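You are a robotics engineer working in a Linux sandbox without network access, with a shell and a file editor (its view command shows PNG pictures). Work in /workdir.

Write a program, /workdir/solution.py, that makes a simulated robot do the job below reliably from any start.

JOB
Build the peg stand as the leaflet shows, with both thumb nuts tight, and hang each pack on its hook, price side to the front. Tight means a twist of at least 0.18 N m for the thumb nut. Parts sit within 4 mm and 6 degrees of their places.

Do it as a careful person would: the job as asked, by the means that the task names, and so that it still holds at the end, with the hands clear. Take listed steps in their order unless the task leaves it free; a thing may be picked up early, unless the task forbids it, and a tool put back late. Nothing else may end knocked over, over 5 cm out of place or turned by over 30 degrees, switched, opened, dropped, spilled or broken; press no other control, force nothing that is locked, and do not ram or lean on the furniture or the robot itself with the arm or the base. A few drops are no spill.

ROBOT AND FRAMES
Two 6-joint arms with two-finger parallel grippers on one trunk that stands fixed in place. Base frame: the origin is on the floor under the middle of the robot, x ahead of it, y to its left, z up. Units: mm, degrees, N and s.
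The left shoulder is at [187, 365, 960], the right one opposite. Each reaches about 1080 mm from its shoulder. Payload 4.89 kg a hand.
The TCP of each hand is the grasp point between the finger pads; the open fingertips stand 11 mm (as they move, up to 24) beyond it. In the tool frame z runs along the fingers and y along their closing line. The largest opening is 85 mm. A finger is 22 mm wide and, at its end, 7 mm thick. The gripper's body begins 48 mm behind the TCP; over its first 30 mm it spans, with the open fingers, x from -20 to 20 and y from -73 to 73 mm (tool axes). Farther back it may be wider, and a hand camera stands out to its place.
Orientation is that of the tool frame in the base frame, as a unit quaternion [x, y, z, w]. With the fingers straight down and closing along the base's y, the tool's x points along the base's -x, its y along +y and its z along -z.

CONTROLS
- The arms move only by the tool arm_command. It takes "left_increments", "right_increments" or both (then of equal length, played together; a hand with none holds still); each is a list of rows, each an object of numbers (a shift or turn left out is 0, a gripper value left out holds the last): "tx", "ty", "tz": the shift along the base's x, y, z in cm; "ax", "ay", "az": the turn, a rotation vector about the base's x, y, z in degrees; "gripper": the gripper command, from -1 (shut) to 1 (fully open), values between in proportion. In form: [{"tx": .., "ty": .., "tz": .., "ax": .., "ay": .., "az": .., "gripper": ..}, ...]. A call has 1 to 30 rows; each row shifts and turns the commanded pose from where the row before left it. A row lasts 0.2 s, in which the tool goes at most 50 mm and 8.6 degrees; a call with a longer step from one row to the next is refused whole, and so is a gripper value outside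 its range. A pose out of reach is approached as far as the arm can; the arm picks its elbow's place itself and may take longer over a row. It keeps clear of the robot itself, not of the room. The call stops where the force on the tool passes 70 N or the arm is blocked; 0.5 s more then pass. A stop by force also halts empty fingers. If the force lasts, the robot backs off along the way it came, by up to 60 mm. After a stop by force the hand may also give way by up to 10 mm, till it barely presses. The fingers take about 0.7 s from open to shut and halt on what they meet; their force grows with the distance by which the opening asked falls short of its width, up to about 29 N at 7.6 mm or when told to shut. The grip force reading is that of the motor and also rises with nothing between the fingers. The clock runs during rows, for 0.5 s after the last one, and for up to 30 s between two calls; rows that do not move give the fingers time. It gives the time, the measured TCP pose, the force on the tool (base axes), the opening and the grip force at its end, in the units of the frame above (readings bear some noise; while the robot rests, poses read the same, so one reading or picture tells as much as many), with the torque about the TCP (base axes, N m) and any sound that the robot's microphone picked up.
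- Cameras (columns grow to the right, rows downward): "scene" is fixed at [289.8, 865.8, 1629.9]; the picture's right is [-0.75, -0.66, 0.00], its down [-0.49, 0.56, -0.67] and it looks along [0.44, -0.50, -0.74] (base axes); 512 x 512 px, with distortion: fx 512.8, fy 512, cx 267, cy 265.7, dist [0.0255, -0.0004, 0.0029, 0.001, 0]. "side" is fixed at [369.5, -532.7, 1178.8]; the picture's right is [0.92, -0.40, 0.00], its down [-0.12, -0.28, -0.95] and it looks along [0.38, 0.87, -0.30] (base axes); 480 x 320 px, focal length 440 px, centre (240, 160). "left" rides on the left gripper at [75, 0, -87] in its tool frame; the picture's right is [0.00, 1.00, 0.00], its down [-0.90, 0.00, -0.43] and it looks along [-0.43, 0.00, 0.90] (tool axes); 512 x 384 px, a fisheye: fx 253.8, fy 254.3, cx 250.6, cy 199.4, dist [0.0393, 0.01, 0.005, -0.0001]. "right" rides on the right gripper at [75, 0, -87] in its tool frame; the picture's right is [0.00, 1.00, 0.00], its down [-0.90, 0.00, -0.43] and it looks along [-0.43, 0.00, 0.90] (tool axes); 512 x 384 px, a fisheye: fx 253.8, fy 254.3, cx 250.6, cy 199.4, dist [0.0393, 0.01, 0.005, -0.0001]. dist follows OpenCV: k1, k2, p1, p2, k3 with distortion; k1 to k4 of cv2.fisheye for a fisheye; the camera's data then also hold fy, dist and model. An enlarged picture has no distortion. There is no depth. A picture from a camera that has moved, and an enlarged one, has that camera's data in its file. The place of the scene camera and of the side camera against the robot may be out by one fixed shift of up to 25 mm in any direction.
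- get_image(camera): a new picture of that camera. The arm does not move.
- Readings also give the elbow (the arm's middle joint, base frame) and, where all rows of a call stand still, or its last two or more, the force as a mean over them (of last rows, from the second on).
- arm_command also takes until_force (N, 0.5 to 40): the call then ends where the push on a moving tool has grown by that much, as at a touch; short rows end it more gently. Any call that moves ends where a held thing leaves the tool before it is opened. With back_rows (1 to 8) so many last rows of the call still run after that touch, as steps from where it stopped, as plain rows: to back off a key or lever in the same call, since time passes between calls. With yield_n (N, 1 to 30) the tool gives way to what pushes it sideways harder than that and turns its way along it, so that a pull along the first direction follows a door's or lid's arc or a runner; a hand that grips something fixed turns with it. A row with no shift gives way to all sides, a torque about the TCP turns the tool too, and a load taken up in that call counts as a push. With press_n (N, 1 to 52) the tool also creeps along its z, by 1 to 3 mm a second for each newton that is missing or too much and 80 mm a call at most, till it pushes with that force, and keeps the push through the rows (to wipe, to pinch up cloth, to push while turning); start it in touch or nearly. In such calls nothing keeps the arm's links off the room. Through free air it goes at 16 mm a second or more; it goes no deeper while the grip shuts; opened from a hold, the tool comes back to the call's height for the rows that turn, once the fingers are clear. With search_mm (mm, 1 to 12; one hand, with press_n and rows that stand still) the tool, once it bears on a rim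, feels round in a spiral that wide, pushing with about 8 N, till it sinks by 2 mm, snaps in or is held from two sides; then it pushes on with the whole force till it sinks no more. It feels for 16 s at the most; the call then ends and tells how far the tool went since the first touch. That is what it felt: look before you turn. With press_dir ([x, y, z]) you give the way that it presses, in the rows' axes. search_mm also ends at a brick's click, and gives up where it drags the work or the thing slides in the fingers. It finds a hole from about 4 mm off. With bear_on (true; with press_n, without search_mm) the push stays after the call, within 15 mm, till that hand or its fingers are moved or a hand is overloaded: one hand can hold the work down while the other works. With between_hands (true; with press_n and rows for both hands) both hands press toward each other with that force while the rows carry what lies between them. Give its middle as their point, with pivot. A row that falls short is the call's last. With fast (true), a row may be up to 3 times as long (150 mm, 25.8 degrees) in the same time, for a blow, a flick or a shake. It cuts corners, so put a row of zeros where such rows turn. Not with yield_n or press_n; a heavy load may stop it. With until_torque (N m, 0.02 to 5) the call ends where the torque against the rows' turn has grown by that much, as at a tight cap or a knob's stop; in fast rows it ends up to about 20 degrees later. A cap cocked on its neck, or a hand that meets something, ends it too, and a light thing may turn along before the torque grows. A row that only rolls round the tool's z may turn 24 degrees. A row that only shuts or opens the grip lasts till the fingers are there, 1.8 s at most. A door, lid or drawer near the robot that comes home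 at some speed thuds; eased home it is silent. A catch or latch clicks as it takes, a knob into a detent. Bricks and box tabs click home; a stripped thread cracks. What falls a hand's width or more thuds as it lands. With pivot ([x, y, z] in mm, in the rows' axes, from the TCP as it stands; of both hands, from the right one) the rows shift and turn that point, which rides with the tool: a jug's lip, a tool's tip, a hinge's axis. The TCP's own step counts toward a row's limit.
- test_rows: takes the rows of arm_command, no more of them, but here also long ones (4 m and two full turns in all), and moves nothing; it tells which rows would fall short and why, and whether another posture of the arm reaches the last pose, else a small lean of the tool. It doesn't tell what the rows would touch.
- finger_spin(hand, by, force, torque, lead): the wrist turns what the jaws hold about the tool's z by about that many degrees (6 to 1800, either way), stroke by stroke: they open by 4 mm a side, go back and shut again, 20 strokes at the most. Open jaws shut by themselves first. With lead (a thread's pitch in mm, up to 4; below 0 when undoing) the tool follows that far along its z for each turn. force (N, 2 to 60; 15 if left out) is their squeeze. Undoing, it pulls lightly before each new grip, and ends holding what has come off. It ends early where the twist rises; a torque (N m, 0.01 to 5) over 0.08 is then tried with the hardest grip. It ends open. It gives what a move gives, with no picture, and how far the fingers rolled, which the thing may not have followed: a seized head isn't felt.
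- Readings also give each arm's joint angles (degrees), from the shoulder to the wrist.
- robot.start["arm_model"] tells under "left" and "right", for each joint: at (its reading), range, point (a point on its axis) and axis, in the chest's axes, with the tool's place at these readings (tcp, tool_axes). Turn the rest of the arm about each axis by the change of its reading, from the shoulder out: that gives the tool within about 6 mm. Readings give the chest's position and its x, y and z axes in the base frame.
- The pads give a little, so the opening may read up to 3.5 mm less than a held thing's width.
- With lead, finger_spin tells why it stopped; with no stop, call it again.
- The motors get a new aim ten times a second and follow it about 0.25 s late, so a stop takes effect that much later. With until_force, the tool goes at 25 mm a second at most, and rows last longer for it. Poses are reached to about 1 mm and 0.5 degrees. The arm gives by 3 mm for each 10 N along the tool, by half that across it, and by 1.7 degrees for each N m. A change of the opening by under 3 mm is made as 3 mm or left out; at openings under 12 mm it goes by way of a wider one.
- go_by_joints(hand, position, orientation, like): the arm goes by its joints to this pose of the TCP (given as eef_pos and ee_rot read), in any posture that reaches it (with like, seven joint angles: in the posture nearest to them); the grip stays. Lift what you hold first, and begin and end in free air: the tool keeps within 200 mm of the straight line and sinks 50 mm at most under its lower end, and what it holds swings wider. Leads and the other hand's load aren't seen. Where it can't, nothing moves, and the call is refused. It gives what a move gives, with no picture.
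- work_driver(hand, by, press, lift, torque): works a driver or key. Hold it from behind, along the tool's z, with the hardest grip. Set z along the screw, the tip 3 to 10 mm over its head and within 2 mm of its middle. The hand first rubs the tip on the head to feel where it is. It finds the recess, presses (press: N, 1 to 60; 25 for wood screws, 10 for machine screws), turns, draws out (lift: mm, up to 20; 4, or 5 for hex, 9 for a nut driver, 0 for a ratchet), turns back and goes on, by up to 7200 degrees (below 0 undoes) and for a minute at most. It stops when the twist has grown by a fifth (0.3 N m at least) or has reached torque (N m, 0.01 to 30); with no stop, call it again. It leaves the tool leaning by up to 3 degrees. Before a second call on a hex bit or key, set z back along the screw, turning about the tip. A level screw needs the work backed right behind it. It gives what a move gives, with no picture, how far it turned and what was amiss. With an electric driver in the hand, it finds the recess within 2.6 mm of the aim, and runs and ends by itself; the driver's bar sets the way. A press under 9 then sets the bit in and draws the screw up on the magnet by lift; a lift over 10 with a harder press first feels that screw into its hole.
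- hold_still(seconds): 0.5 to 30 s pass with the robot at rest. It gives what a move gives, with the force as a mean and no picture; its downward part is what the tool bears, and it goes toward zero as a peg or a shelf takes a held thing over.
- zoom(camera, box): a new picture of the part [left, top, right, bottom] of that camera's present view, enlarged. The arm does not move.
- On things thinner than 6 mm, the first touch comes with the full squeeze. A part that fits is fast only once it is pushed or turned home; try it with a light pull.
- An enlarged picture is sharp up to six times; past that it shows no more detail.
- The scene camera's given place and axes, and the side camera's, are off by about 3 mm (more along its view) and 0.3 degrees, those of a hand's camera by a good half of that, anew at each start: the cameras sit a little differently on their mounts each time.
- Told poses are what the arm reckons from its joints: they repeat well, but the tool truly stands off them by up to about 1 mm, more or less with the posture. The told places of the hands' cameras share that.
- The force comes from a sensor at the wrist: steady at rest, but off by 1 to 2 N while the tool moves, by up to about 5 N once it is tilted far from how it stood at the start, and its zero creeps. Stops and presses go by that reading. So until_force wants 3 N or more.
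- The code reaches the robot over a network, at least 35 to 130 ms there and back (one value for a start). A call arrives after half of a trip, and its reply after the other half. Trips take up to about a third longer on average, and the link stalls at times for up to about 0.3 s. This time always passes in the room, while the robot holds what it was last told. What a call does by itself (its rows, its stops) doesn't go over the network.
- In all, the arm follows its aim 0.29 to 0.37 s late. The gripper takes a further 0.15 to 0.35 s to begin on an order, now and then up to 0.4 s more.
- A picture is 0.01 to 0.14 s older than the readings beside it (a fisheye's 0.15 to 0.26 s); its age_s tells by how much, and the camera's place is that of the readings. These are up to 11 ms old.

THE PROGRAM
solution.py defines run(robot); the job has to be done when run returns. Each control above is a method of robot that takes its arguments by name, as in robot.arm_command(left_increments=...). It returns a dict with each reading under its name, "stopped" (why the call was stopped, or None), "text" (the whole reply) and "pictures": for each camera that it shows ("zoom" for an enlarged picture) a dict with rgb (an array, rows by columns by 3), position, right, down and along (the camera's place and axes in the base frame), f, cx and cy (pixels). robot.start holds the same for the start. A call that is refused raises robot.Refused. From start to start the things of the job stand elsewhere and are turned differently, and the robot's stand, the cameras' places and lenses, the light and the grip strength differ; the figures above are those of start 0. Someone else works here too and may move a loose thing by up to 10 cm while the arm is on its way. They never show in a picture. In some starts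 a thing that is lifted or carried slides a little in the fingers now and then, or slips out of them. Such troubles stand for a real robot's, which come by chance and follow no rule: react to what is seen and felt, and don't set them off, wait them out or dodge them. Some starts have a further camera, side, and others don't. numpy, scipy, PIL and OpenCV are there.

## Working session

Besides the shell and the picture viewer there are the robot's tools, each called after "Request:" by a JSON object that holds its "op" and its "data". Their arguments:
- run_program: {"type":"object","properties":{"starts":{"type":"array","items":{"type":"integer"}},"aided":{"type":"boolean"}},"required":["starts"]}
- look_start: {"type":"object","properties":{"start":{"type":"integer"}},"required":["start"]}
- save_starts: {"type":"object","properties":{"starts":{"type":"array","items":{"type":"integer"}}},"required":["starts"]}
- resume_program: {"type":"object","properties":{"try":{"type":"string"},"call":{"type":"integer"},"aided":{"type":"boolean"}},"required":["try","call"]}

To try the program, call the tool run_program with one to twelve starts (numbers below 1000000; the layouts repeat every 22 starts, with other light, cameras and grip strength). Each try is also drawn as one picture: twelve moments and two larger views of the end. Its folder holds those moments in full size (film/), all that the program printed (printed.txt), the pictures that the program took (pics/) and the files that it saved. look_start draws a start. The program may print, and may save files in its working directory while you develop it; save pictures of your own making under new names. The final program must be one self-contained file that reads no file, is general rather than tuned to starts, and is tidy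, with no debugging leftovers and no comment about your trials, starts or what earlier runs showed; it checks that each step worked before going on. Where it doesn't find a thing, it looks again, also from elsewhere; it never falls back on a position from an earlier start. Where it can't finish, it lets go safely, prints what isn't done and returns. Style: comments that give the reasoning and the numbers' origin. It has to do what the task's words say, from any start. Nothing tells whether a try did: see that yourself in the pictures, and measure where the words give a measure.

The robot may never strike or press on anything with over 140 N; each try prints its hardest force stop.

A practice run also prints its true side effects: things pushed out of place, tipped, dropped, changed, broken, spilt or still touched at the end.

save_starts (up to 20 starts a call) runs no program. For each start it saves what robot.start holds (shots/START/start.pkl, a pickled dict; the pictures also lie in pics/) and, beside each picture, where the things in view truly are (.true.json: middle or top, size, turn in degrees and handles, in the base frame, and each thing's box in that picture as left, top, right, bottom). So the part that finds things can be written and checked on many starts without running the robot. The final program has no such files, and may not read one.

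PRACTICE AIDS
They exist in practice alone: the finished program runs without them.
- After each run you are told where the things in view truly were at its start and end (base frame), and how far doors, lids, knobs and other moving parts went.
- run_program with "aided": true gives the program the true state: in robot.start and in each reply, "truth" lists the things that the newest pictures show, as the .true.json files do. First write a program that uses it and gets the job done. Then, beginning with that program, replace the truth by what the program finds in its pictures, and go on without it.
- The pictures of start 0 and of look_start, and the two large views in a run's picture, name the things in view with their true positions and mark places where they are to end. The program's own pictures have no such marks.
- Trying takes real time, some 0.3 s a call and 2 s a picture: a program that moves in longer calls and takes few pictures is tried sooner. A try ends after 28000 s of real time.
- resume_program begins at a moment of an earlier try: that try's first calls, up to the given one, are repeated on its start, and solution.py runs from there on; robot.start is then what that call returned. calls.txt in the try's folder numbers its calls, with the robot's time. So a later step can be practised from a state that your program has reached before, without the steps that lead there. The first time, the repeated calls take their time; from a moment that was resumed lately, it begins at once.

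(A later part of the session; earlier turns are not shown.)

Request:
{"op": "run_program", "data": {"starts": [0,1,6], "aided": true}}

```text
start 0: the program ran to its end; ended at 57 s after 43 calls; force stops 0; side effects: none; picture: runs/010_start0/film.png
truly, at the start (base frame, mm): stand post middle [710.0, 700.0, 854.0], turned -90.0 degrees; stand post middle [710.0, 610.0, 854.0], turned -90.0 degrees; notched rail middle [704.0, 438.0, 761.0], turned 93.0 degrees; display hook middle [861.0, 745.0, 781.0], turned -90.0 degrees; tea infuser pack middle [855.0, 68.0, 805.0], turned -90.0 degrees; display hook middle [861.0, 670.0, 781.0], turned -90.0 degrees; bottle stopper pack middle [855.0, -19.0, 805.0], turned -90.0 degrees; display hook middle [861.0, 595.0, 781.0], turned -90.0 degrees; oil pourer pack middle [855.0, 155.0, 805.0], turned -90.0 degrees; thumb nut middle [715.0, 130.0, 758.0], turned -90.0 degrees; thumb nut middle [715.0, 45.0, 758.0], turned -90.0 degrees; tea towel middle [773.0, -147.0, 780.0], its own corners [[745.0, -114.0, 745.0], [868.0, -192.0, 745.0], [837.0, -108.0, 745.0], [672.0, -121.0, 745.0]], 17% lying open; blue towel tub middle [790.0, -165.0, 767.0], turned -90.0 degrees
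truly, at the end (base frame, mm): stand post middle [710.0, 700.0, 854.0], turned -90.0 degrees; stand post middle [710.0, 610.0, 854.0], turned -90.0 degrees; notched rail middle [704.0, 438.0, 761.0], turned 93.0 degrees; display hook middle [861.0, 745.0, 781.0], turned -90.0 degrees; tea infuser pack middle [855.0, 68.0, 805.0], turned -90.0 degrees; display hook middle [861.0, 670.0, 781.0], turned -90.0 degrees; bottle stopper pack middle [855.0, -19.0, 805.0], turned -90.0 degrees; display hook middle [861.0, 595.0, 781.0], turned -90.0 degrees; oil pourer pack middle [855.0, 155.0, 805.0], turned -90.0 degrees; thumb nut middle [715.0, 130.0, 758.0], turned -90.0 degrees; thumb nut middle [715.0, 45.0, 758.0], turned -90.0 degrees; stand foot middle [823.0, 370.0, 769.0], turned -90.0 degrees; brown work board middle [795.0, 370.0, 764.0], turned -90.0 degrees; peg stand leaflet middle [1092.0, 426.0, 873.0], turned -92.0 degrees; tea towel middle [773.0, -147.0, 780.0], its own corners [[745.0, -114.0, 745.0], [868.0, -192.0, 745.0], [837.0, -108.0, 745.0], [672.0, -121.0, 745.0]], 17% lying open; blue towel tub middle [790.0, -165.0, 767.0], turned -90.0 degrees
85.2
40.0
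16.0
0.0

start 1: the program ran to its end; ended at 52 s after 43 calls; force stops 0; side effects: none; picture: runs/010_start1/film.png
truly, at the start (base frame, mm): stand post middle [710.0, 700.0, 854.0], turned -90.0 degrees; stand post middle [710.0, 610.0, 854.0], turned -90.0 degrees; notched rail middle [697.0, 372.0, 761.0], turned 81.0 degrees; display hook middle [861.0, 745.0, 781.0], turned -90.0 degrees; tea infuser pack middle [858.0, 68.0, 805.0], turned -90.0 degrees; display hook middle [861.0, 670.0, 781.0], turned -90.0 degrees; bottle stopper pack middle [899.0, -22.0, 760.0], turned -90.0 degrees; display hook middle [861.0, 595.0, 781.0], turned -90.0 degrees; oil pourer pack middle [897.0, 162.0, 763.0], turned 91.0 degrees; thumb nut middle [707.0, 150.0, 758.0], turned 17.0 degrees; thumb nut middle [715.0, 45.0, 758.0], turned -90.0 degrees; tea towel middle [773.0, -147.0, 780.0], its own corners [[745.0, -114.0, 745.0], [868.0, -192.0, 745.0], [837.0, -108.0, 745.0], [672.0, -121.0, 745.0]], 17% lying open; blue towel tub middle [790.0, -165.0, 767.0], turned -90.0 degrees; brown work board middle [795.0, 370.0, 764.0], turned -90.0 degrees; stand foot middle [823.0, 370.0, 769.0], turned -90.0 degrees
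truly, at the end (base frame, mm): stand post middle [710.0, 700.0, 854.0], turned -90.0 degrees; stand post middle [710.0, 610.0, 854.0], turned -90.0 degrees; notched rail middle [697.0, 372.0, 761.0], turned 81.0 degrees; display hook middle [861.0, 745.0, 781.0], turned -90.0 degrees; tea infuser pack middle [858.0, 68.0, 805.0], turned -90.0 degrees; display hook middle [861.0, 670.0, 781.0], turned -90.0 degrees; bottle stopper pack middle [899.0, -22.0, 760.0], turned -90.0 degrees; display hook middle [861.0, 595.0, 781.0], turned -90.0 degrees; oil pourer pack middle [897.0, 162.0, 763.0], turned 91.0 degrees; thumb nut middle [707.0, 150.0, 758.0], turned 17.0 degrees; thumb nut middle [715.0, 45.0, 758.0], turned -90.0 degrees; stand foot middle [823.0, 370.0, 769.0], turned -90.0 degrees; brown work board middle [795.0, 370.0, 764.0], turned -90.0 degrees; peg stand leaflet middle [1108.0, 427.0, 873.0], turned -101.0 degrees; tea towel middle [773.0, -147.0, 780.0], its own corners [[745.0, -114.0, 745.0], [868.0, -192.0, 745.0], [837.0, -108.0, 745.0], [672.0, -121.0, 745.0]], 17% lying open; blue towel tub middle [790.0, -165.0, 767.0], turned -90.0 degrees
85.2
40.4
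16.4
0.0

start 6: the program ran to its end; ended at 53 s after 43 calls; force stops 0; side effects: none; picture: runs/010_start6/film.png
truly, at the start (base frame, mm): stand post middle [710.0, 700.0, 854.0], turned -90.0 degrees; stand post middle [710.0, 610.0, 854.0], turned -90.0 degrees; notched rail middle [665.0, 365.0, 761.0], turned -97.0 degrees; display hook middle [861.0, 745.0, 781.0], turned -90.0 degrees; tea infuser pack middle [935.0, 71.0, 760.0], turned -91.0 degrees; display hook middle [861.0, 670.0, 781.0], turned -90.0 degrees; bottle stopper pack middle [852.0, -19.0, 805.0], turned -90.0 degrees; display hook middle [861.0, 595.0, 781.0], turned -90.0 degrees; oil pourer pack middle [858.0, 155.0, 805.0], turned -90.0 degrees; thumb nut middle [699.0, 124.0, 758.0], turned 48.0 degrees; thumb nut middle [707.0, 31.0, 758.0], turned 174.0 degrees; tea towel middle [773.0, -147.0, 780.0], its own corners [[745.0, -114.0, 745.0], [868.0, -192.0, 745.0], [837.0, -108.0, 745.0], [672.0, -121.0, 745.0]], 17% lying open; brown work board middle [795.0, 370.0, 764.0], turned -90.0 degrees; stand foot middle [823.0, 370.0, 769.0], turned -90.0 degrees; blue towel tub middle [790.0, -165.0, 767.0], turned -90.0 degrees
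truly, at the end (base frame, mm): stand post middle [710.0, 700.0, 854.0], turned -90.0 degrees; stand post middle [710.0, 610.0, 854.0], turned -90.0 degrees; notched rail middle [665.0, 365.0, 761.0], turned -97.0 degrees; display hook middle [861.0, 745.0, 781.0], turned -90.0 degrees; tea infuser pack middle [935.0, 71.0, 760.0], turned -91.0 degrees; display hook middle [861.0, 670.0, 781.0], turned -90.0 degrees; bottle stopper pack middle [852.0, -19.0, 805.0], turned -90.0 degrees; display hook middle [861.0, 595.0, 781.0], turned -90.0 degrees; oil pourer pack middle [858.0, 155.0, 805.0], turned -90.0 degrees; thumb nut middle [699.0, 124.0, 758.0], turned 48.0 degrees; thumb nut middle [707.0, 31.0, 758.0], turned 174.0 degrees; stand foot middle [823.0, 370.0, 769.0], turned -90.0 degrees; brown work board middle [795.0, 370.0, 764.0], turned -90.0 degrees; peg stand leaflet middle [1118.0, 405.0, 873.0], turned -80.0 degrees; tea towel middle [773.0, -147.0, 780.0], its own corners [[745.0, -114.0, 745.0], [868.0, -192.0, 745.0], [837.0, -108.0, 745.0], [672.0, -121.0, 745.0]], 17% lying open; blue towel tub middle [790.0, -165.0, 767.0], turned -90.0 degrees
85.2
40.5
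16.3
0.0
```

```bash
cd /workdir && ls && wc -l src/*.py && ls runs && ls runs/010_start0 runs/010_start0/pics
```

```text
dev
mont.py
pics
runs
shots
solution.py
src
start0
v
  224 src/10_geometry.py
  105 src/20_parts.py
  209 src/30_vision.py
  278 src/40_arm.py
  816 total
002_start0
003_start1
003_start6
004_start0
005_start4
006_start4
007_start4
008_start4
009_start4
010_start0
010_start1
010_start6
runs/010_start0:
calls.txt
film
film.png
pics
printed.txt
solution.py

runs/010_start0/pics:
000_left.json
000_left.png
000_right.json
000_right.png
000_scene.json
000_scene.png
000_side.json
000_side.png
002_left.json
002_left.png
003_zoom.json
003_zoom.png
004_zoom.json
004_zoom.png
005_zoom.json
005_zoom.png
008_zoom.json
008_zoom.png
010_zoom.json
010_zoom.png
013_zoom.json
013_zoom.png
015_zoom.json
015_zoom.png
018_zoom.json
018_zoom.png
020_zoom.json
020_zoom.png
023_zoom.json
023_zoom.png
025_zoom.json
025_zoom.png
028_zoom.json
028_zoom.png
030_zoom.json
030_zoom.png
033_zoom.json
033_zoom.png
035_zoom.json
035_zoom.png
038_zoom.json
038_zoom.png
041_zoom.json
041_zoom.png
044_zoom.json
044_zoom.png
046_zoom.json
046_zoom.png
048_zoom.json
048_zoom.png
051_left.json
051_left.png
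052_zoom.json
052_zoom.png
```

```bash
cd /workdir && cat src/00*.py src/10_geometry.py src/20_parts.py 2>/dev/null
```

```text
import itertools

import cv2
import numpy as np
from scipy.spatial.transform import Rotation


# ----------------------------------------------------------------------------------------------
# Geometry. Lengths are in mm, angles in degrees, and a pose is a 4 x 4 matrix.
# ----------------------------------------------------------------------------------------------

X, Y, Z = np.eye(3)


def unit(v):
    v = np.asarray(v, float)
    return v / np.linalg.norm(v)


def shift(*v):
    pose = np.eye(4)
    pose[:3, 3] = np.ravel(v)
    return pose


def turn(axis, degrees=1.0):
    """The rotation by the rotation vector axis * degrees."""
    pose = np.eye(4)
    pose[:3, :3] = cv2.Rodrigues(np.radians(np.asarray(axis, float) * degrees))[0]
    return pose


def frame(origin, z, y):
    """The pose at origin whose z is as given and whose y is as near to the given one as may be."""
    z = unit(z)
    y = unit(y - np.dot(y, z) * z)
    pose = shift(origin)
    pose[:3, :3] = np.column_stack([np.cross(y, z), y, z])
    return pose


def inverse(pose):
    back = np.eye(4)
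    back[:3, :3] = pose[:3, :3].T
    back[:3, 3] = -pose[:3, :3].T @ pose[:3, 3]
    return back


def apply(pose, points):
    return np.asarray(points, float) @ pose[:3, :3].T + pose[:3, 3]


def place(pose):
    return pose[:3, 3].copy()


def axis_of(pose, index):
    return pose[:3, index].copy()


def rotation_between(start, end):
    """The rotation vector, in base axes and degrees, that turns start's axes into end's."""
    return Rotation.from_matrix(end[:3, :3] @ start[:3, :3].T).as_rotvec(degrees=True)


def angle_between(a, b):
    return np.degrees(np.arccos(np.clip(np.dot(unit(a), unit(b)), -1, 1)))


def distance(a, b):
    return np.linalg.norm(place(a) - place(b))


def nudged(pose, step):
    """The pose shifted by step[:3] and turned about its origin by step[3:], in its own axes."""
    return pose @ shift(step[:3]) @ turn(step[3:])


def heading(vector):
    return np.degrees(np.arctan2(vector[1], vector[0]))


class Solid:
    """A box, or a cylinder along its own z, given by its pose and half sizes."""

    def __init__(self, pose, half, round_=False):
        self.pose, self.back = pose, inverse(pose)
        self.half, self.round = np.asarray(half, float), round_

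    def depth(self, points):
        """How far the points lie outside (negative: inside)."""
        local = apply(self.back, points)
        if self.round:
            out = np.stack([np.hypot(local[..., 0], local[..., 1]) - self.half[0],
                            np.abs(local[..., 2]) - self.half[2]], axis=-1)
        else:
            out = np.abs(local) - self.half
        return np.linalg.norm(np.maximum(out, 0), axis=-1) + np.minimum(out.max(axis=-1), 0)

    def hides(self, points, eye, grow):
        """Which lines from the points to the eye pass through the solid, grown by some mm."""
        start = apply(self.back, points)
        way = apply(self.back, eye) - start
        way[np.abs(way) < 1e-9] = 1e-9
        half = self.half + grow
        ends = np.sort([(-half - start) / way, (half - start) / way], axis=0)
        enter, leave = ends[0].max(axis=1), ends[1].min(axis=1)
        if self.round:
            a = (way[:, :2] ** 2).sum(axis=1)
            b = (way[:, :2] * start[:, :2]).sum(axis=1)
            square = b * b - a * ((start[:, :2] ** 2).sum(axis=1) - half[0] ** 2)
            root = np.sqrt(np.maximum(square, 0))
            enter, leave = np.maximum(enter, (-b - root) / a), np.minimum(leave, (-b + root) / a)
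        return (enter < leave) & (leave > 0) & (enter < 1)

    def skin(self, spacing):
        """Points spread over the surface, for clearance checks."""
        grids = [np.linspace(-h, h, int(np.ceil(2 * h / spacing)) + 1) for h in self.half]
        points = np.array(list(itertools.product(*grids)))
        points = points[(np.abs(points) >= self.half - 1e-6).any(axis=1)]
        if self.round:
            radius = np.maximum(np.hypot(points[:, 0], points[:, 1]), self.half[0])
            points[:, :2] *= (self.half[0] / radius)[:, None]
        return apply(self.pose, points)


def box(x, y, z):
    """The box over these three ranges."""
    limits = np.sort([x, y, z], axis=1)
    return Solid(shift(limits.mean(axis=1)), np.ptp(limits, axis=1) / 2)


def rod(start, end, radius):
    start, end = np.asarray(start, float), np.asarray(end, float)
    side = X if abs(unit(end - start)[0]) < 0.5 else Y
    return Solid(frame((start + end) / 2, end - start, side),
                 (radius, radius, np.linalg.norm(end - start) / 2), True)


def loop(corners):
    """The closed polygon through the corners, as a polyline."""
    return np.array(list(corners) + [corners[0]], float)


def circle(middle, normal, radius):
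    pose = frame(middle, normal, X if abs(unit(normal)[0]) < 0.5 else Y)
    angles = np.linspace(0, 2 * np.pi, 49)
    return apply(pose, radius * np.column_stack([np.cos(angles), np.sin(angles), 0 * angles]))


def prism(profile, index, low, high):
    """The edges of a polygon drawn out from low to high along the axis with this index."""
    ends = [np.insert(np.array(profile, float), index, level, axis=1) for level in (low, high)]
    return [loop(end) for end in ends] + [np.array(pair) for pair in zip(*ends)]


def rectangle(a, b):
    return [(a[0], b[0]), (a[1], b[0]), (a[1], b[1]), (a[0], b[1])]


class Shape:
    """A part: solids, which hide and block things, and the edges that a camera sees on it.

    The outlines of round solids depend on the viewpoint and are added for each view.
    """

    def __init__(self, solids, edges=(), spacing=6):
        self.solids, self.edges = list(solids), list(edges)
        self.skin = np.vstack([solid.skin(spacing) for solid in self.solids])
        self.middle = (self.skin.min(axis=0) + self.skin.max(axis=0)) / 2
        self.radius = np.linalg.norm(self.skin - self.middle, axis=1).max()

    def edge_points(self, eye, spacing):
        """Points along all edges with their tangents, for an eye given in the part's frame."""
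        lines = list(self.edges)
        for solid in self.solids if self.edges else ():
            flat = apply(solid.back, eye)[:2]
            if solid.round and np.linalg.norm(flat) > solid.half[0]:
                swing = np.arccos(solid.half[0] / np.linalg.norm(flat))
                for angle in np.arctan2(flat[1], flat[0]) + np.array([-swing, swing]):
                    x, y = solid.half[0] * np.cos(angle), solid.half[0] * np.sin(angle)
                    lines.append(apply(solid.pose, [(x, y, -solid.half[2]), (x, y, solid.half[2])]))
        points, tangents = [np.zeros((0, 3))], [np.zeros((0, 3))]
        for line in lines:
            steps = np.diff(line, axis=0)
            lengths = np.linalg.norm(steps, axis=1)
            run = np.r_[0, np.cumsum(lengths)]
            count = max(1, int(round(run[-1] / spacing)))
            at = (np.arange(count) + 0.5) * run[-1] / count
            piece = np.searchsorted(run, at) - 1
            tangents.append(steps[piece] / lengths[piece, None])
            points.append(line[piece] + tangents[-1] * (at - run[piece])[:, None])
        return np.vstack(points), np.vstack(tangents)


class Body:
    """A shape at a pose. slack tells how well the pose is known, along and about its own axes."""

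    def __init__(self, shape, pose, slack=(0,) * 6):
        self.shape, self.pose, self.slack = shape, pose, np.array(slack, float)
        self.support = 0.0

    @property
    def middle(self):
        return apply(self.pose, self.shape.middle)

    def at(self, *point):
        return apply(self.pose, point)

    def loosened(self, slack):
        return Body(self.shape, self.pose, slack)

    def hides(self, points, eye, grow):
        back = inverse(self.pose)
        points, eye = apply(back, points), apply(back, eye)
        return np.any([solid.hides(points, eye, grow) for solid in self.shape.solids], axis=0)

    def gap(self, points, limit):
        """The least distance from the points to the body, or limit if that is smaller."""
        points = points[np.linalg.norm(points - self.middle, axis=1) < self.shape.radius + limit]
        if not len(points):
            return limit
        local = apply(inverse(self.pose), points)
        return min(limit, *(solid.depth(local).min() for solid in self.shape.solids))


# ----------------------------------------------------------------------------------------------
# The parts, measured in enlarged pictures and with the gripper. In each part's frame, as it sits
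# in the finished stand, x points to the back, y to the left and z up.
# ----------------------------------------------------------------------------------------------

SPAN = 130.0                # from the stand's middle to each post
PLATE_TOP, SOCKET_TOP = 6.0, 41.0
SHOULDER, STUD_TOP = 175.0, 211.0
RAIL_TOP, NOTCH_FLOOR = 25.0, 21.0
NOTCHES = (75.0, 0.0, -75.0)    # from left to right
NUT_RADIUS, NUT_TOP = 15.0, 18.0
TAB_X, TAB_TOP = -4.8, 12.0     # the hook's front plate stands up over its saddle like a tab
PRONG_Z = -19.0
PRONG_BEND, PRONG_TIP = np.array([-62.0, 0, PRONG_Z]), np.array([-72.2, 0, PRONG_Z + 6.3])
CARD_TOP, CARD_BOTTOM, CARD_SIDE, HOLE_RADIUS = 12.0, -100.0, 28.0, 5.5
BLISTER = ((-11.0, 11.0), (-20.0, 20.0), (-81.0, -35.0))


def foot_shape():
    """Origin: on the work board, midway between the sockets."""
    solids = [box((-100, 25), (-150, 150), (0, PLATE_TOP))]
    edges = prism(rectangle((-100, 25), (-150, 150)), 2, 0, PLATE_TOP)
    for y in (SPAN, -SPAN):
        solids.append(box((-12.2, 12.2), (y - 12.2, y + 12.2), (PLATE_TOP, SOCKET_TOP)))
        edges += prism(rectangle((-12.2, 12.2), (y - 12.2, y + 12.2)), 2, PLATE_TOP, SOCKET_TOP)
        edges += prism(rectangle((-8.4, 8.4), (y - 8.4, y + 8.4)), 2, SOCKET_TOP, 0)[:1]
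    return Shape(solids, edges, 12)


def post_shape():
    """Origin: the middle of the lower end."""
    solids = [box((-8, 8), (-8, 8), (0, SHOULDER)), rod(Z * SHOULDER, Z * (STUD_TOP - 1.3), 4)]
    edges = prism(rectangle((-8, 8), (-8, 8)), 2, 0, SHOULDER)
    edges += [circle(Z * (STUD_TOP - 1.3), Z, 4), circle(Z * STUD_TOP, Z, 2.7)]
    return Shape(solids, edges)


def rail_shape():
    """Origin: the middle of the underside."""
    steps = [-121.0] + [y + side for y in NOTCHES[::-1] for side in (-11.2, 11.2)] + [121.0]
    solids, profile = [box((-3, 3), (-121, 121), (0, NOTCH_FLOOR))], [(-121, 0)]
    for start, end in zip(steps[::2], steps[1::2]):
        solids.append(box((-3, 3), (start, end), (NOTCH_FLOOR - 1, RAIL_TOP)))
        profile += [(start, NOTCH_FLOOR), (start, RAIL_TOP), (end, RAIL_TOP), (end, NOTCH_FLOOR)]
    edges = prism(profile + [(121, 0)], 0, -3, 3)
    for y in (SPAN, -SPAN):
        solids.append(rod((0, y, 0), (0, y, RAIL_TOP), 9.5))
        edges += [circle((0, y, z), Z, radius) for z in (0, RAIL_TOP) for radius in (4.5, 9.5)]
    return Shape(solids, edges)


def nut_shape():
    """Origin: the middle of the open underside. The top has a 3 mm chamfer."""
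    solids = [rod(Z * 0, Z * (NUT_TOP - 3), NUT_RADIUS)]
    edges = [circle(Z * z, Z, NUT_RADIUS) for z in (0, NUT_TOP - 3)]
    return Shape(solids, edges + [circle(Z * NUT_TOP, Z, NUT_RADIUS - 3)])


def hook_shape():
    """Origin: under the middle of the saddle, where it bears on the notch's floor."""
    front, back = (TAB_X - 1, TAB_X + 1), (3.8, 5.3)
    solids = [box(front, (-10, 10), (-27, TAB_TOP)), box((TAB_X, back[1]), (-10, 10), (0, 1.5)),
              box(back, (-10, 10), (-11, 1.5)),
              rod((TAB_X - 1, 0, PRONG_Z), PRONG_BEND, 2), rod(PRONG_BEND, PRONG_TIP, 2)]
    profile = [(front[0], -27), (front[0], TAB_TOP), (front[1], TAB_TOP), (front[1], 1.5),
               (back[1], 1.5), (back[1], -11), (back[0], -11), (back[0], 0), (front[1], 0),
               (front[1], -27)]
    edges = prism(profile, 1, -10, 10) + [circle(PRONG_TIP, PRONG_TIP - PRONG_BEND, 2)]
    return Shape(solids, edges, 4)


def pack_shape():
    """Origin: the middle of the hole. The blister is clear, so only the card's edges count."""
    card = ((-CARD_SIDE, CARD_SIDE), (CARD_BOTTOM, CARD_TOP))
    edges = prism(rectangle(*card), 0, -1, 1) + [circle(X * x, X, HOLE_RADIUS) for x in (-1, 1)]
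    return Shape([box((-1, 1), *card), box(*BLISTER)], edges)


FOOT, POST, RAIL, NUT = foot_shape(), post_shape(), rail_shape(), nut_shape()
HOOK, PACK = hook_shape(), pack_shape()


def fingertip(opening):
    """How far the fingertips stand beyond the TCP: they swing on 57.5 mm links, from 11 mm when
    open to a good 24 mm when shut."""
    return np.sqrt(57.5 ** 2 - (opening / 2 - 5.5) ** 2) - 33.0


def hand_shape(opening):
    """The gripper with its camera and the last wrist joint, in the tool's frame."""
    gap, tip = opening / 2, fingertip(opening)
    solids = [box((-20, 20), (-40, 40), (-80, -60)), rod(Z * -80, Z * -290, 42),
              box((-62, -37), (-16, 16), (-118, -78)), box((64, 102), (-16, 16), (-122, -88))]
    for side in (1, -1):
        def across(low, high):
            return side * (gap + low), side * (gap + high)
        solids += [box((-11, 11), across(0, 7.5), (tip - 37.5, tip)),
                   box((-8, 8), across(7.5, 14), (tip - 40, tip - 12)),
                   box((-14, 14), across(2, 20), (tip - 57, tip - 37.5)),
                   box((-14, 14), across(18, 31), (tip - 57, tip - 44)),
                   box((-20, 20), (side * min(gap + 2, 10), side * (gap + 14)), (-80, tip - 50)),
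                   box((-14, 14), (side * (gap + 14), side * max(62, gap + 31)), (-92, tip - 57))]
    return Shape(solids, spacing=9)
```

```bash
cd /workdir && cat src/30_vision.py
```

```text
# ----------------------------------------------------------------------------------------------
# Vision. A part is found by laying its edges over a picture and moving it till they meet edges
# there. That needs no fixed colour or brightness, and the same code serves all parts and cameras.
# ----------------------------------------------------------------------------------------------

# A hand's camera sits about 2 mm and 0.2 degrees off its told place, says the robot's data.
MOUNT_SLACK = (2.0, 2.0, 2.0, 0.25, 0.25, 0.25)


class Mount:
    """The correction to a camera's told pose, in the camera's own frame."""

    def __init__(self, slack=MOUNT_SLACK):
        self.pose, self.slack = np.eye(4), np.array(slack, float)


class View:
    """A picture with its camera, and the bodies (hands, mostly) that may be in the way."""

    def __init__(self, picture, mount, blockers=()):
        self.rgb, self.mount, self.blockers = np.asarray(picture["rgb"]), mount, list(blockers)
        self.told = frame(picture["position"], picture["along"], np.array(picture["down"]))
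        self.focal = np.array([picture["f"], picture.get("fy", picture["f"])])
        self.centre = np.array([picture["cx"], picture["cy"]])
        self.fisheye = picture["dist"] if picture.get("model") == "fisheye" else None
        self.size = np.array(self.rgb.shape[1::-1])
        self.slopes = {}

    @property
    def pose(self):
        return self.told @ self.mount.pose

    def project(self, points, pose=None):
        local = apply(inverse(self.pose if pose is None else pose), points)
        if self.fisheye is None:
            return self.centre + self.focal * local[..., :2] / np.maximum(local[..., 2:], 1e-3)
        aside = np.maximum(np.linalg.norm(local[..., :2], axis=-1, keepdims=True), 1e-9)
        angle = np.arctan2(aside, local[..., 2:])
        bent = angle * (1 + sum(k * angle ** (2 * i + 2) for i, k in enumerate(self.fisheye)))
        return self.centre + self.focal * local[..., :2] * bent / aside

    def on_plane(self, pixels, point, normal=Z):
        """Where the lines of sight through the pixels meet a plane."""
        flat = (np.atleast_2d(pixels) - self.centre) / self.focal
        if self.fisheye is not None:
            flat = cv2.fisheye.undistortPoints(flat[None], np.eye(3), np.array(self.fisheye))[0]
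        rays = np.column_stack([flat, np.ones(len(flat))]) @ self.pose[:3, :3].T
        eye = place(self.pose)
        return eye + rays * (np.dot(point - eye, normal) / (rays @ normal))[:, None]

    def pixel_size(self, point):
        return np.linalg.norm(point - place(self.pose)) / self.focal[0]

    def inside(self, pixels, border=3):
        return ((pixels >= border) & (pixels < self.size - 1 - border)).all(axis=-1)

    def hidden(self, points, bodies=()):
        """Which points the blockers, or else the given bodies, cover."""
        eye, hidden = place(self.pose), np.zeros(len(points), bool)
        for body in self.blockers:
            hidden |= body.hides(points, eye, 0.8)
        for body in bodies:
            hidden |= body.hides(points, eye, -0.12)
        return hidden

    def slope(self, blur):
        """The gradients (u, v) of brightness and two colour channels, in units of the grain."""
        if blur not in self.slopes:
            picture = cv2.cvtColor(self.rgb, cv2.COLOR_RGB2YCrCb).astype(np.float32)
            picture = cv2.GaussianBlur(picture, (0, 0), blur)
            slopes = np.gradient(picture, axis=(1, 0))
            # Most of any picture is plain, so the lower quartile shows the grain alone.
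            grain = np.percentile(np.hypot(*slopes)[::3, ::3], 25, axis=(0, 1)) + 0.12 / blur
            self.slopes[blur] = [(s / grain).astype(np.float32) for s in slopes]
        return self.slopes[blur]

    def slope_at(self, pixels, blur):
        return [sample(s, pixels) for s in self.slope(blur)]

    def colour_at(self, points, bodies=()):
        """The colours of those points that are in plain view."""
        pixels = self.project(points)
        pixels = pixels[self.inside(pixels) & ~self.hidden(points, bodies)]
        return sample(self.rgb, pixels).astype(float) if len(pixels) else np.zeros((0, 3))

    def edges(self, body, others, pixels_apart):
        """The body's visible edge points, in its own frame, and their normals in the picture."""
        eye = apply(inverse(body.pose), place(self.pose))
        centre = apply(self.pose, np.r_[(self.size / 2 - self.centre) / self.focal, 1] * 200)
        skin = apply(body.pose, body.shape.skin)
        nearest = skin[np.argmin(np.linalg.norm(np.cross(skin - place(self.pose),
                                                         centre - place(self.pose)), axis=1))]
        local, tangents = body.shape.edge_points(eye, pixels_apart * self.pixel_size(nearest))
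        pixels = self.project(apply(body.pose, local))
        keep = self.inside(pixels)
        keep[keep] = ~self.hidden(apply(body.pose, local[keep]), [body, *others])
        local, tangents, pixels = local[keep], tangents[keep], pixels[keep]
        along = self.project(apply(body.pose, local + 0.01 * tangents)) - pixels
        along /= np.maximum(np.linalg.norm(along, axis=1, keepdims=True), 1e-12)
        return local, along[:, ::-1] * (-1, 1)


def sample(picture, pixels):
    """The picture's values at pixels of any array shape, interpolated."""
    flat = np.asarray(pixels, np.float32).reshape(-1, 2)
    padded = np.zeros((-(-len(flat) // 1024) * 1024, 2), np.float32)
    padded[:len(flat)] = flat
    values = cv2.remap(picture, padded.reshape(-1, 1024, 2), None, cv2.INTER_LINEAR)
    return values.reshape(len(padded), -1)[:len(flat)].reshape(np.shape(pixels)[:-1] + (-1,))


def edginess(slope_u, slope_v, direction):
    """From 0 to 1: how surely the picture changes along the direction. Six times the grain
    counts half, so that a faint edge still counts and a glaring one does not outvote the rest."""
    change = slope_u * direction[..., :1] + slope_v * direction[..., 1:]
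    power = (change ** 2).sum(axis=-1)
    return power / (power + 36.0)


def search(views, body, reach, turns=(0,), axes=(X, Y), others=(), steps=12):
    """Try the body on a grid, reach mm to each side along two axes and turned about their
    normal. Moves it to the best place and gives the score, which is about 0 for no match."""
    grid = np.linspace(-reach, reach, 2 * steps + 1)
    moves = np.array([a * axes[0] + b * axes[1] for a in grid for b in grid])
    pivot, best = body.middle, (-1.0, body.pose)
    for angle in turns:
        trial = Body(body.shape, shift(pivot) @ turn(np.cross(*axes), angle) @ shift(-pivot)
                     @ body.pose)
        total, count = np.zeros(len(moves)), 0
        for view in views:
            cell = reach / steps / view.pixel_size(pivot)
            blur = float(2 ** np.clip(np.round(np.log2(max(cell / 2, 1))), 0, 3))
            local, normals = view.edges(trial, others, 3 + 2 * blur)
            thin = slice(None, None, len(local) // 250 + 1)
            local, normals = local[thin], normals[thin]
            if len(local):
                slopes = view.slope_at(view.project(apply(trial.pose, local) + moves[:, None]), blur)
                # Print and clutter change along an edge as much as across it, and so cancel.
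                total += (edginess(*slopes, normals)
                          - edginess(*slopes, normals[:, ::-1] * (-1, 1))).sum(axis=1)
                count += len(local)
        scores = total / (count + 5)
        if scores.max() > best[0]:
            best = scores.max(), shift(moves[scores.argmax()]) @ trial.pose
    body.pose = best[1]
    return best[0]


def nearest_edges(view, pixels, normals, reach):
    """For each pixel, how far along its normal the likeliest edge lies, and how clear it is."""
    offsets = np.arange(-2 * reach - 1, 2 * reach + 1.1, 0.5)
    along = normals[:, ::-1] * (-1, 1)
    spots = (pixels[:, None, None] + offsets[:, None, None] * normals[:, None, None]
             + np.array([-2.5, 0, 2.5])[:, None] * along[:, None, None])
    slope_u, slope_v = (s.mean(axis=2) for s in view.slope_at(spots, 1.0))
    change = np.linalg.norm(slope_u * normals[:, None, :1] + slope_v * normals[:, None, 1:], axis=2)
    before, here, after = change[:, :-2], change[:, 1:-1], change[:, 2:]
    clear = here ** 2 / (here ** 2 + 25.0) * ((here >= before) & (here > after))
    pick = np.arange(len(pixels)), np.argmax(
        clear * np.exp(-0.5 * (offsets[1:-1] / reach) ** 2), axis=1)
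    curve = np.minimum(before[pick] - 2 * here[pick] + after[pick], -1e-6)
    fine = np.clip(0.5 * (before[pick] - after[pick]) / curve, -0.5, 0.5)
    return offsets[1:-1][pick[1]] + 0.5 * fine, clear[pick]


def fit(views, bodies, mounts=(), others=(), reach=5.0):
    """Move the bodies and the mounts, each within its slack, till the edges meet the pictures'.

    reach is how many pixels off they may be at first. Each body's support is then the share of
    its visible edges that the pictures confirm.
    """
    free = [thing for thing in (*bodies, *mounts) if thing.slack.any()]
    first = [thing.pose for thing in free]
    slack = np.concatenate([thing.slack for thing in free] or [[]])
    moved = np.zeros(len(slack))          # in units of the slack
    for round_, span in enumerate(np.r_[np.geomspace(reach, 1.5, 6), 1.5, 1.5]):
        if round_ % 3 == 0:
            seen = [(view, body, *view.edges(body, [b for b in (*bodies, *others) if b is not body],
                                             6)) for view in views for body in bodies]
            seen = [entry for entry in seen if len(entry[2])]
        matrix, vector = np.eye(len(slack)), -moved
        votes = {body: [np.zeros(3)] for body in bodies}
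        for view, body, local, normals in seen:
            pixels = view.project(apply(body.pose, local))
            miss, clear = nearest_edges(view, pixels, normals, span)
            # Rounded corners put real edges up to 0.4 mm off the model's.
            votes[body].append(clear * (np.abs(miss) < 1 + 0.4 / view.pixel_size(body.middle)))
            effect = np.zeros((len(local), len(slack)))
            for index in np.flatnonzero(slack):
                thing, step = free[index // 6], 0.01 * slack[index] * np.eye(6)[index % 6]
                if thing is body:
                    new = view.project(apply(nudged(body.pose, step), local))
                elif thing is view.mount:
                    new = view.project(apply(body.pose, local), nudged(view.pose, step))
                else:
                    continue
                effect[:, index] = 100 * ((new - pixels) * normals).sum(axis=1)
            # Neighbouring points err alike, so each counts as if it were 2 pixels unsure.
            weight = clear / (1 + (miss / (0.7 * span)) ** 2) ** 2 / 2.0 ** 2
            matrix = matrix + effect.T @ (weight[:, None] * effect)
            vector = vector + effect.T @ (weight * miss)
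        moved = moved + np.linalg.solve(matrix, vector)
        for index, thing in enumerate(free):
            thing.pose = nudged(first[index], (moved * slack)[6 * index:6 * index + 6])
    for body in bodies:
        body.support = np.concatenate(votes[body]).mean()
    return min(body.support for body in bodies)
```

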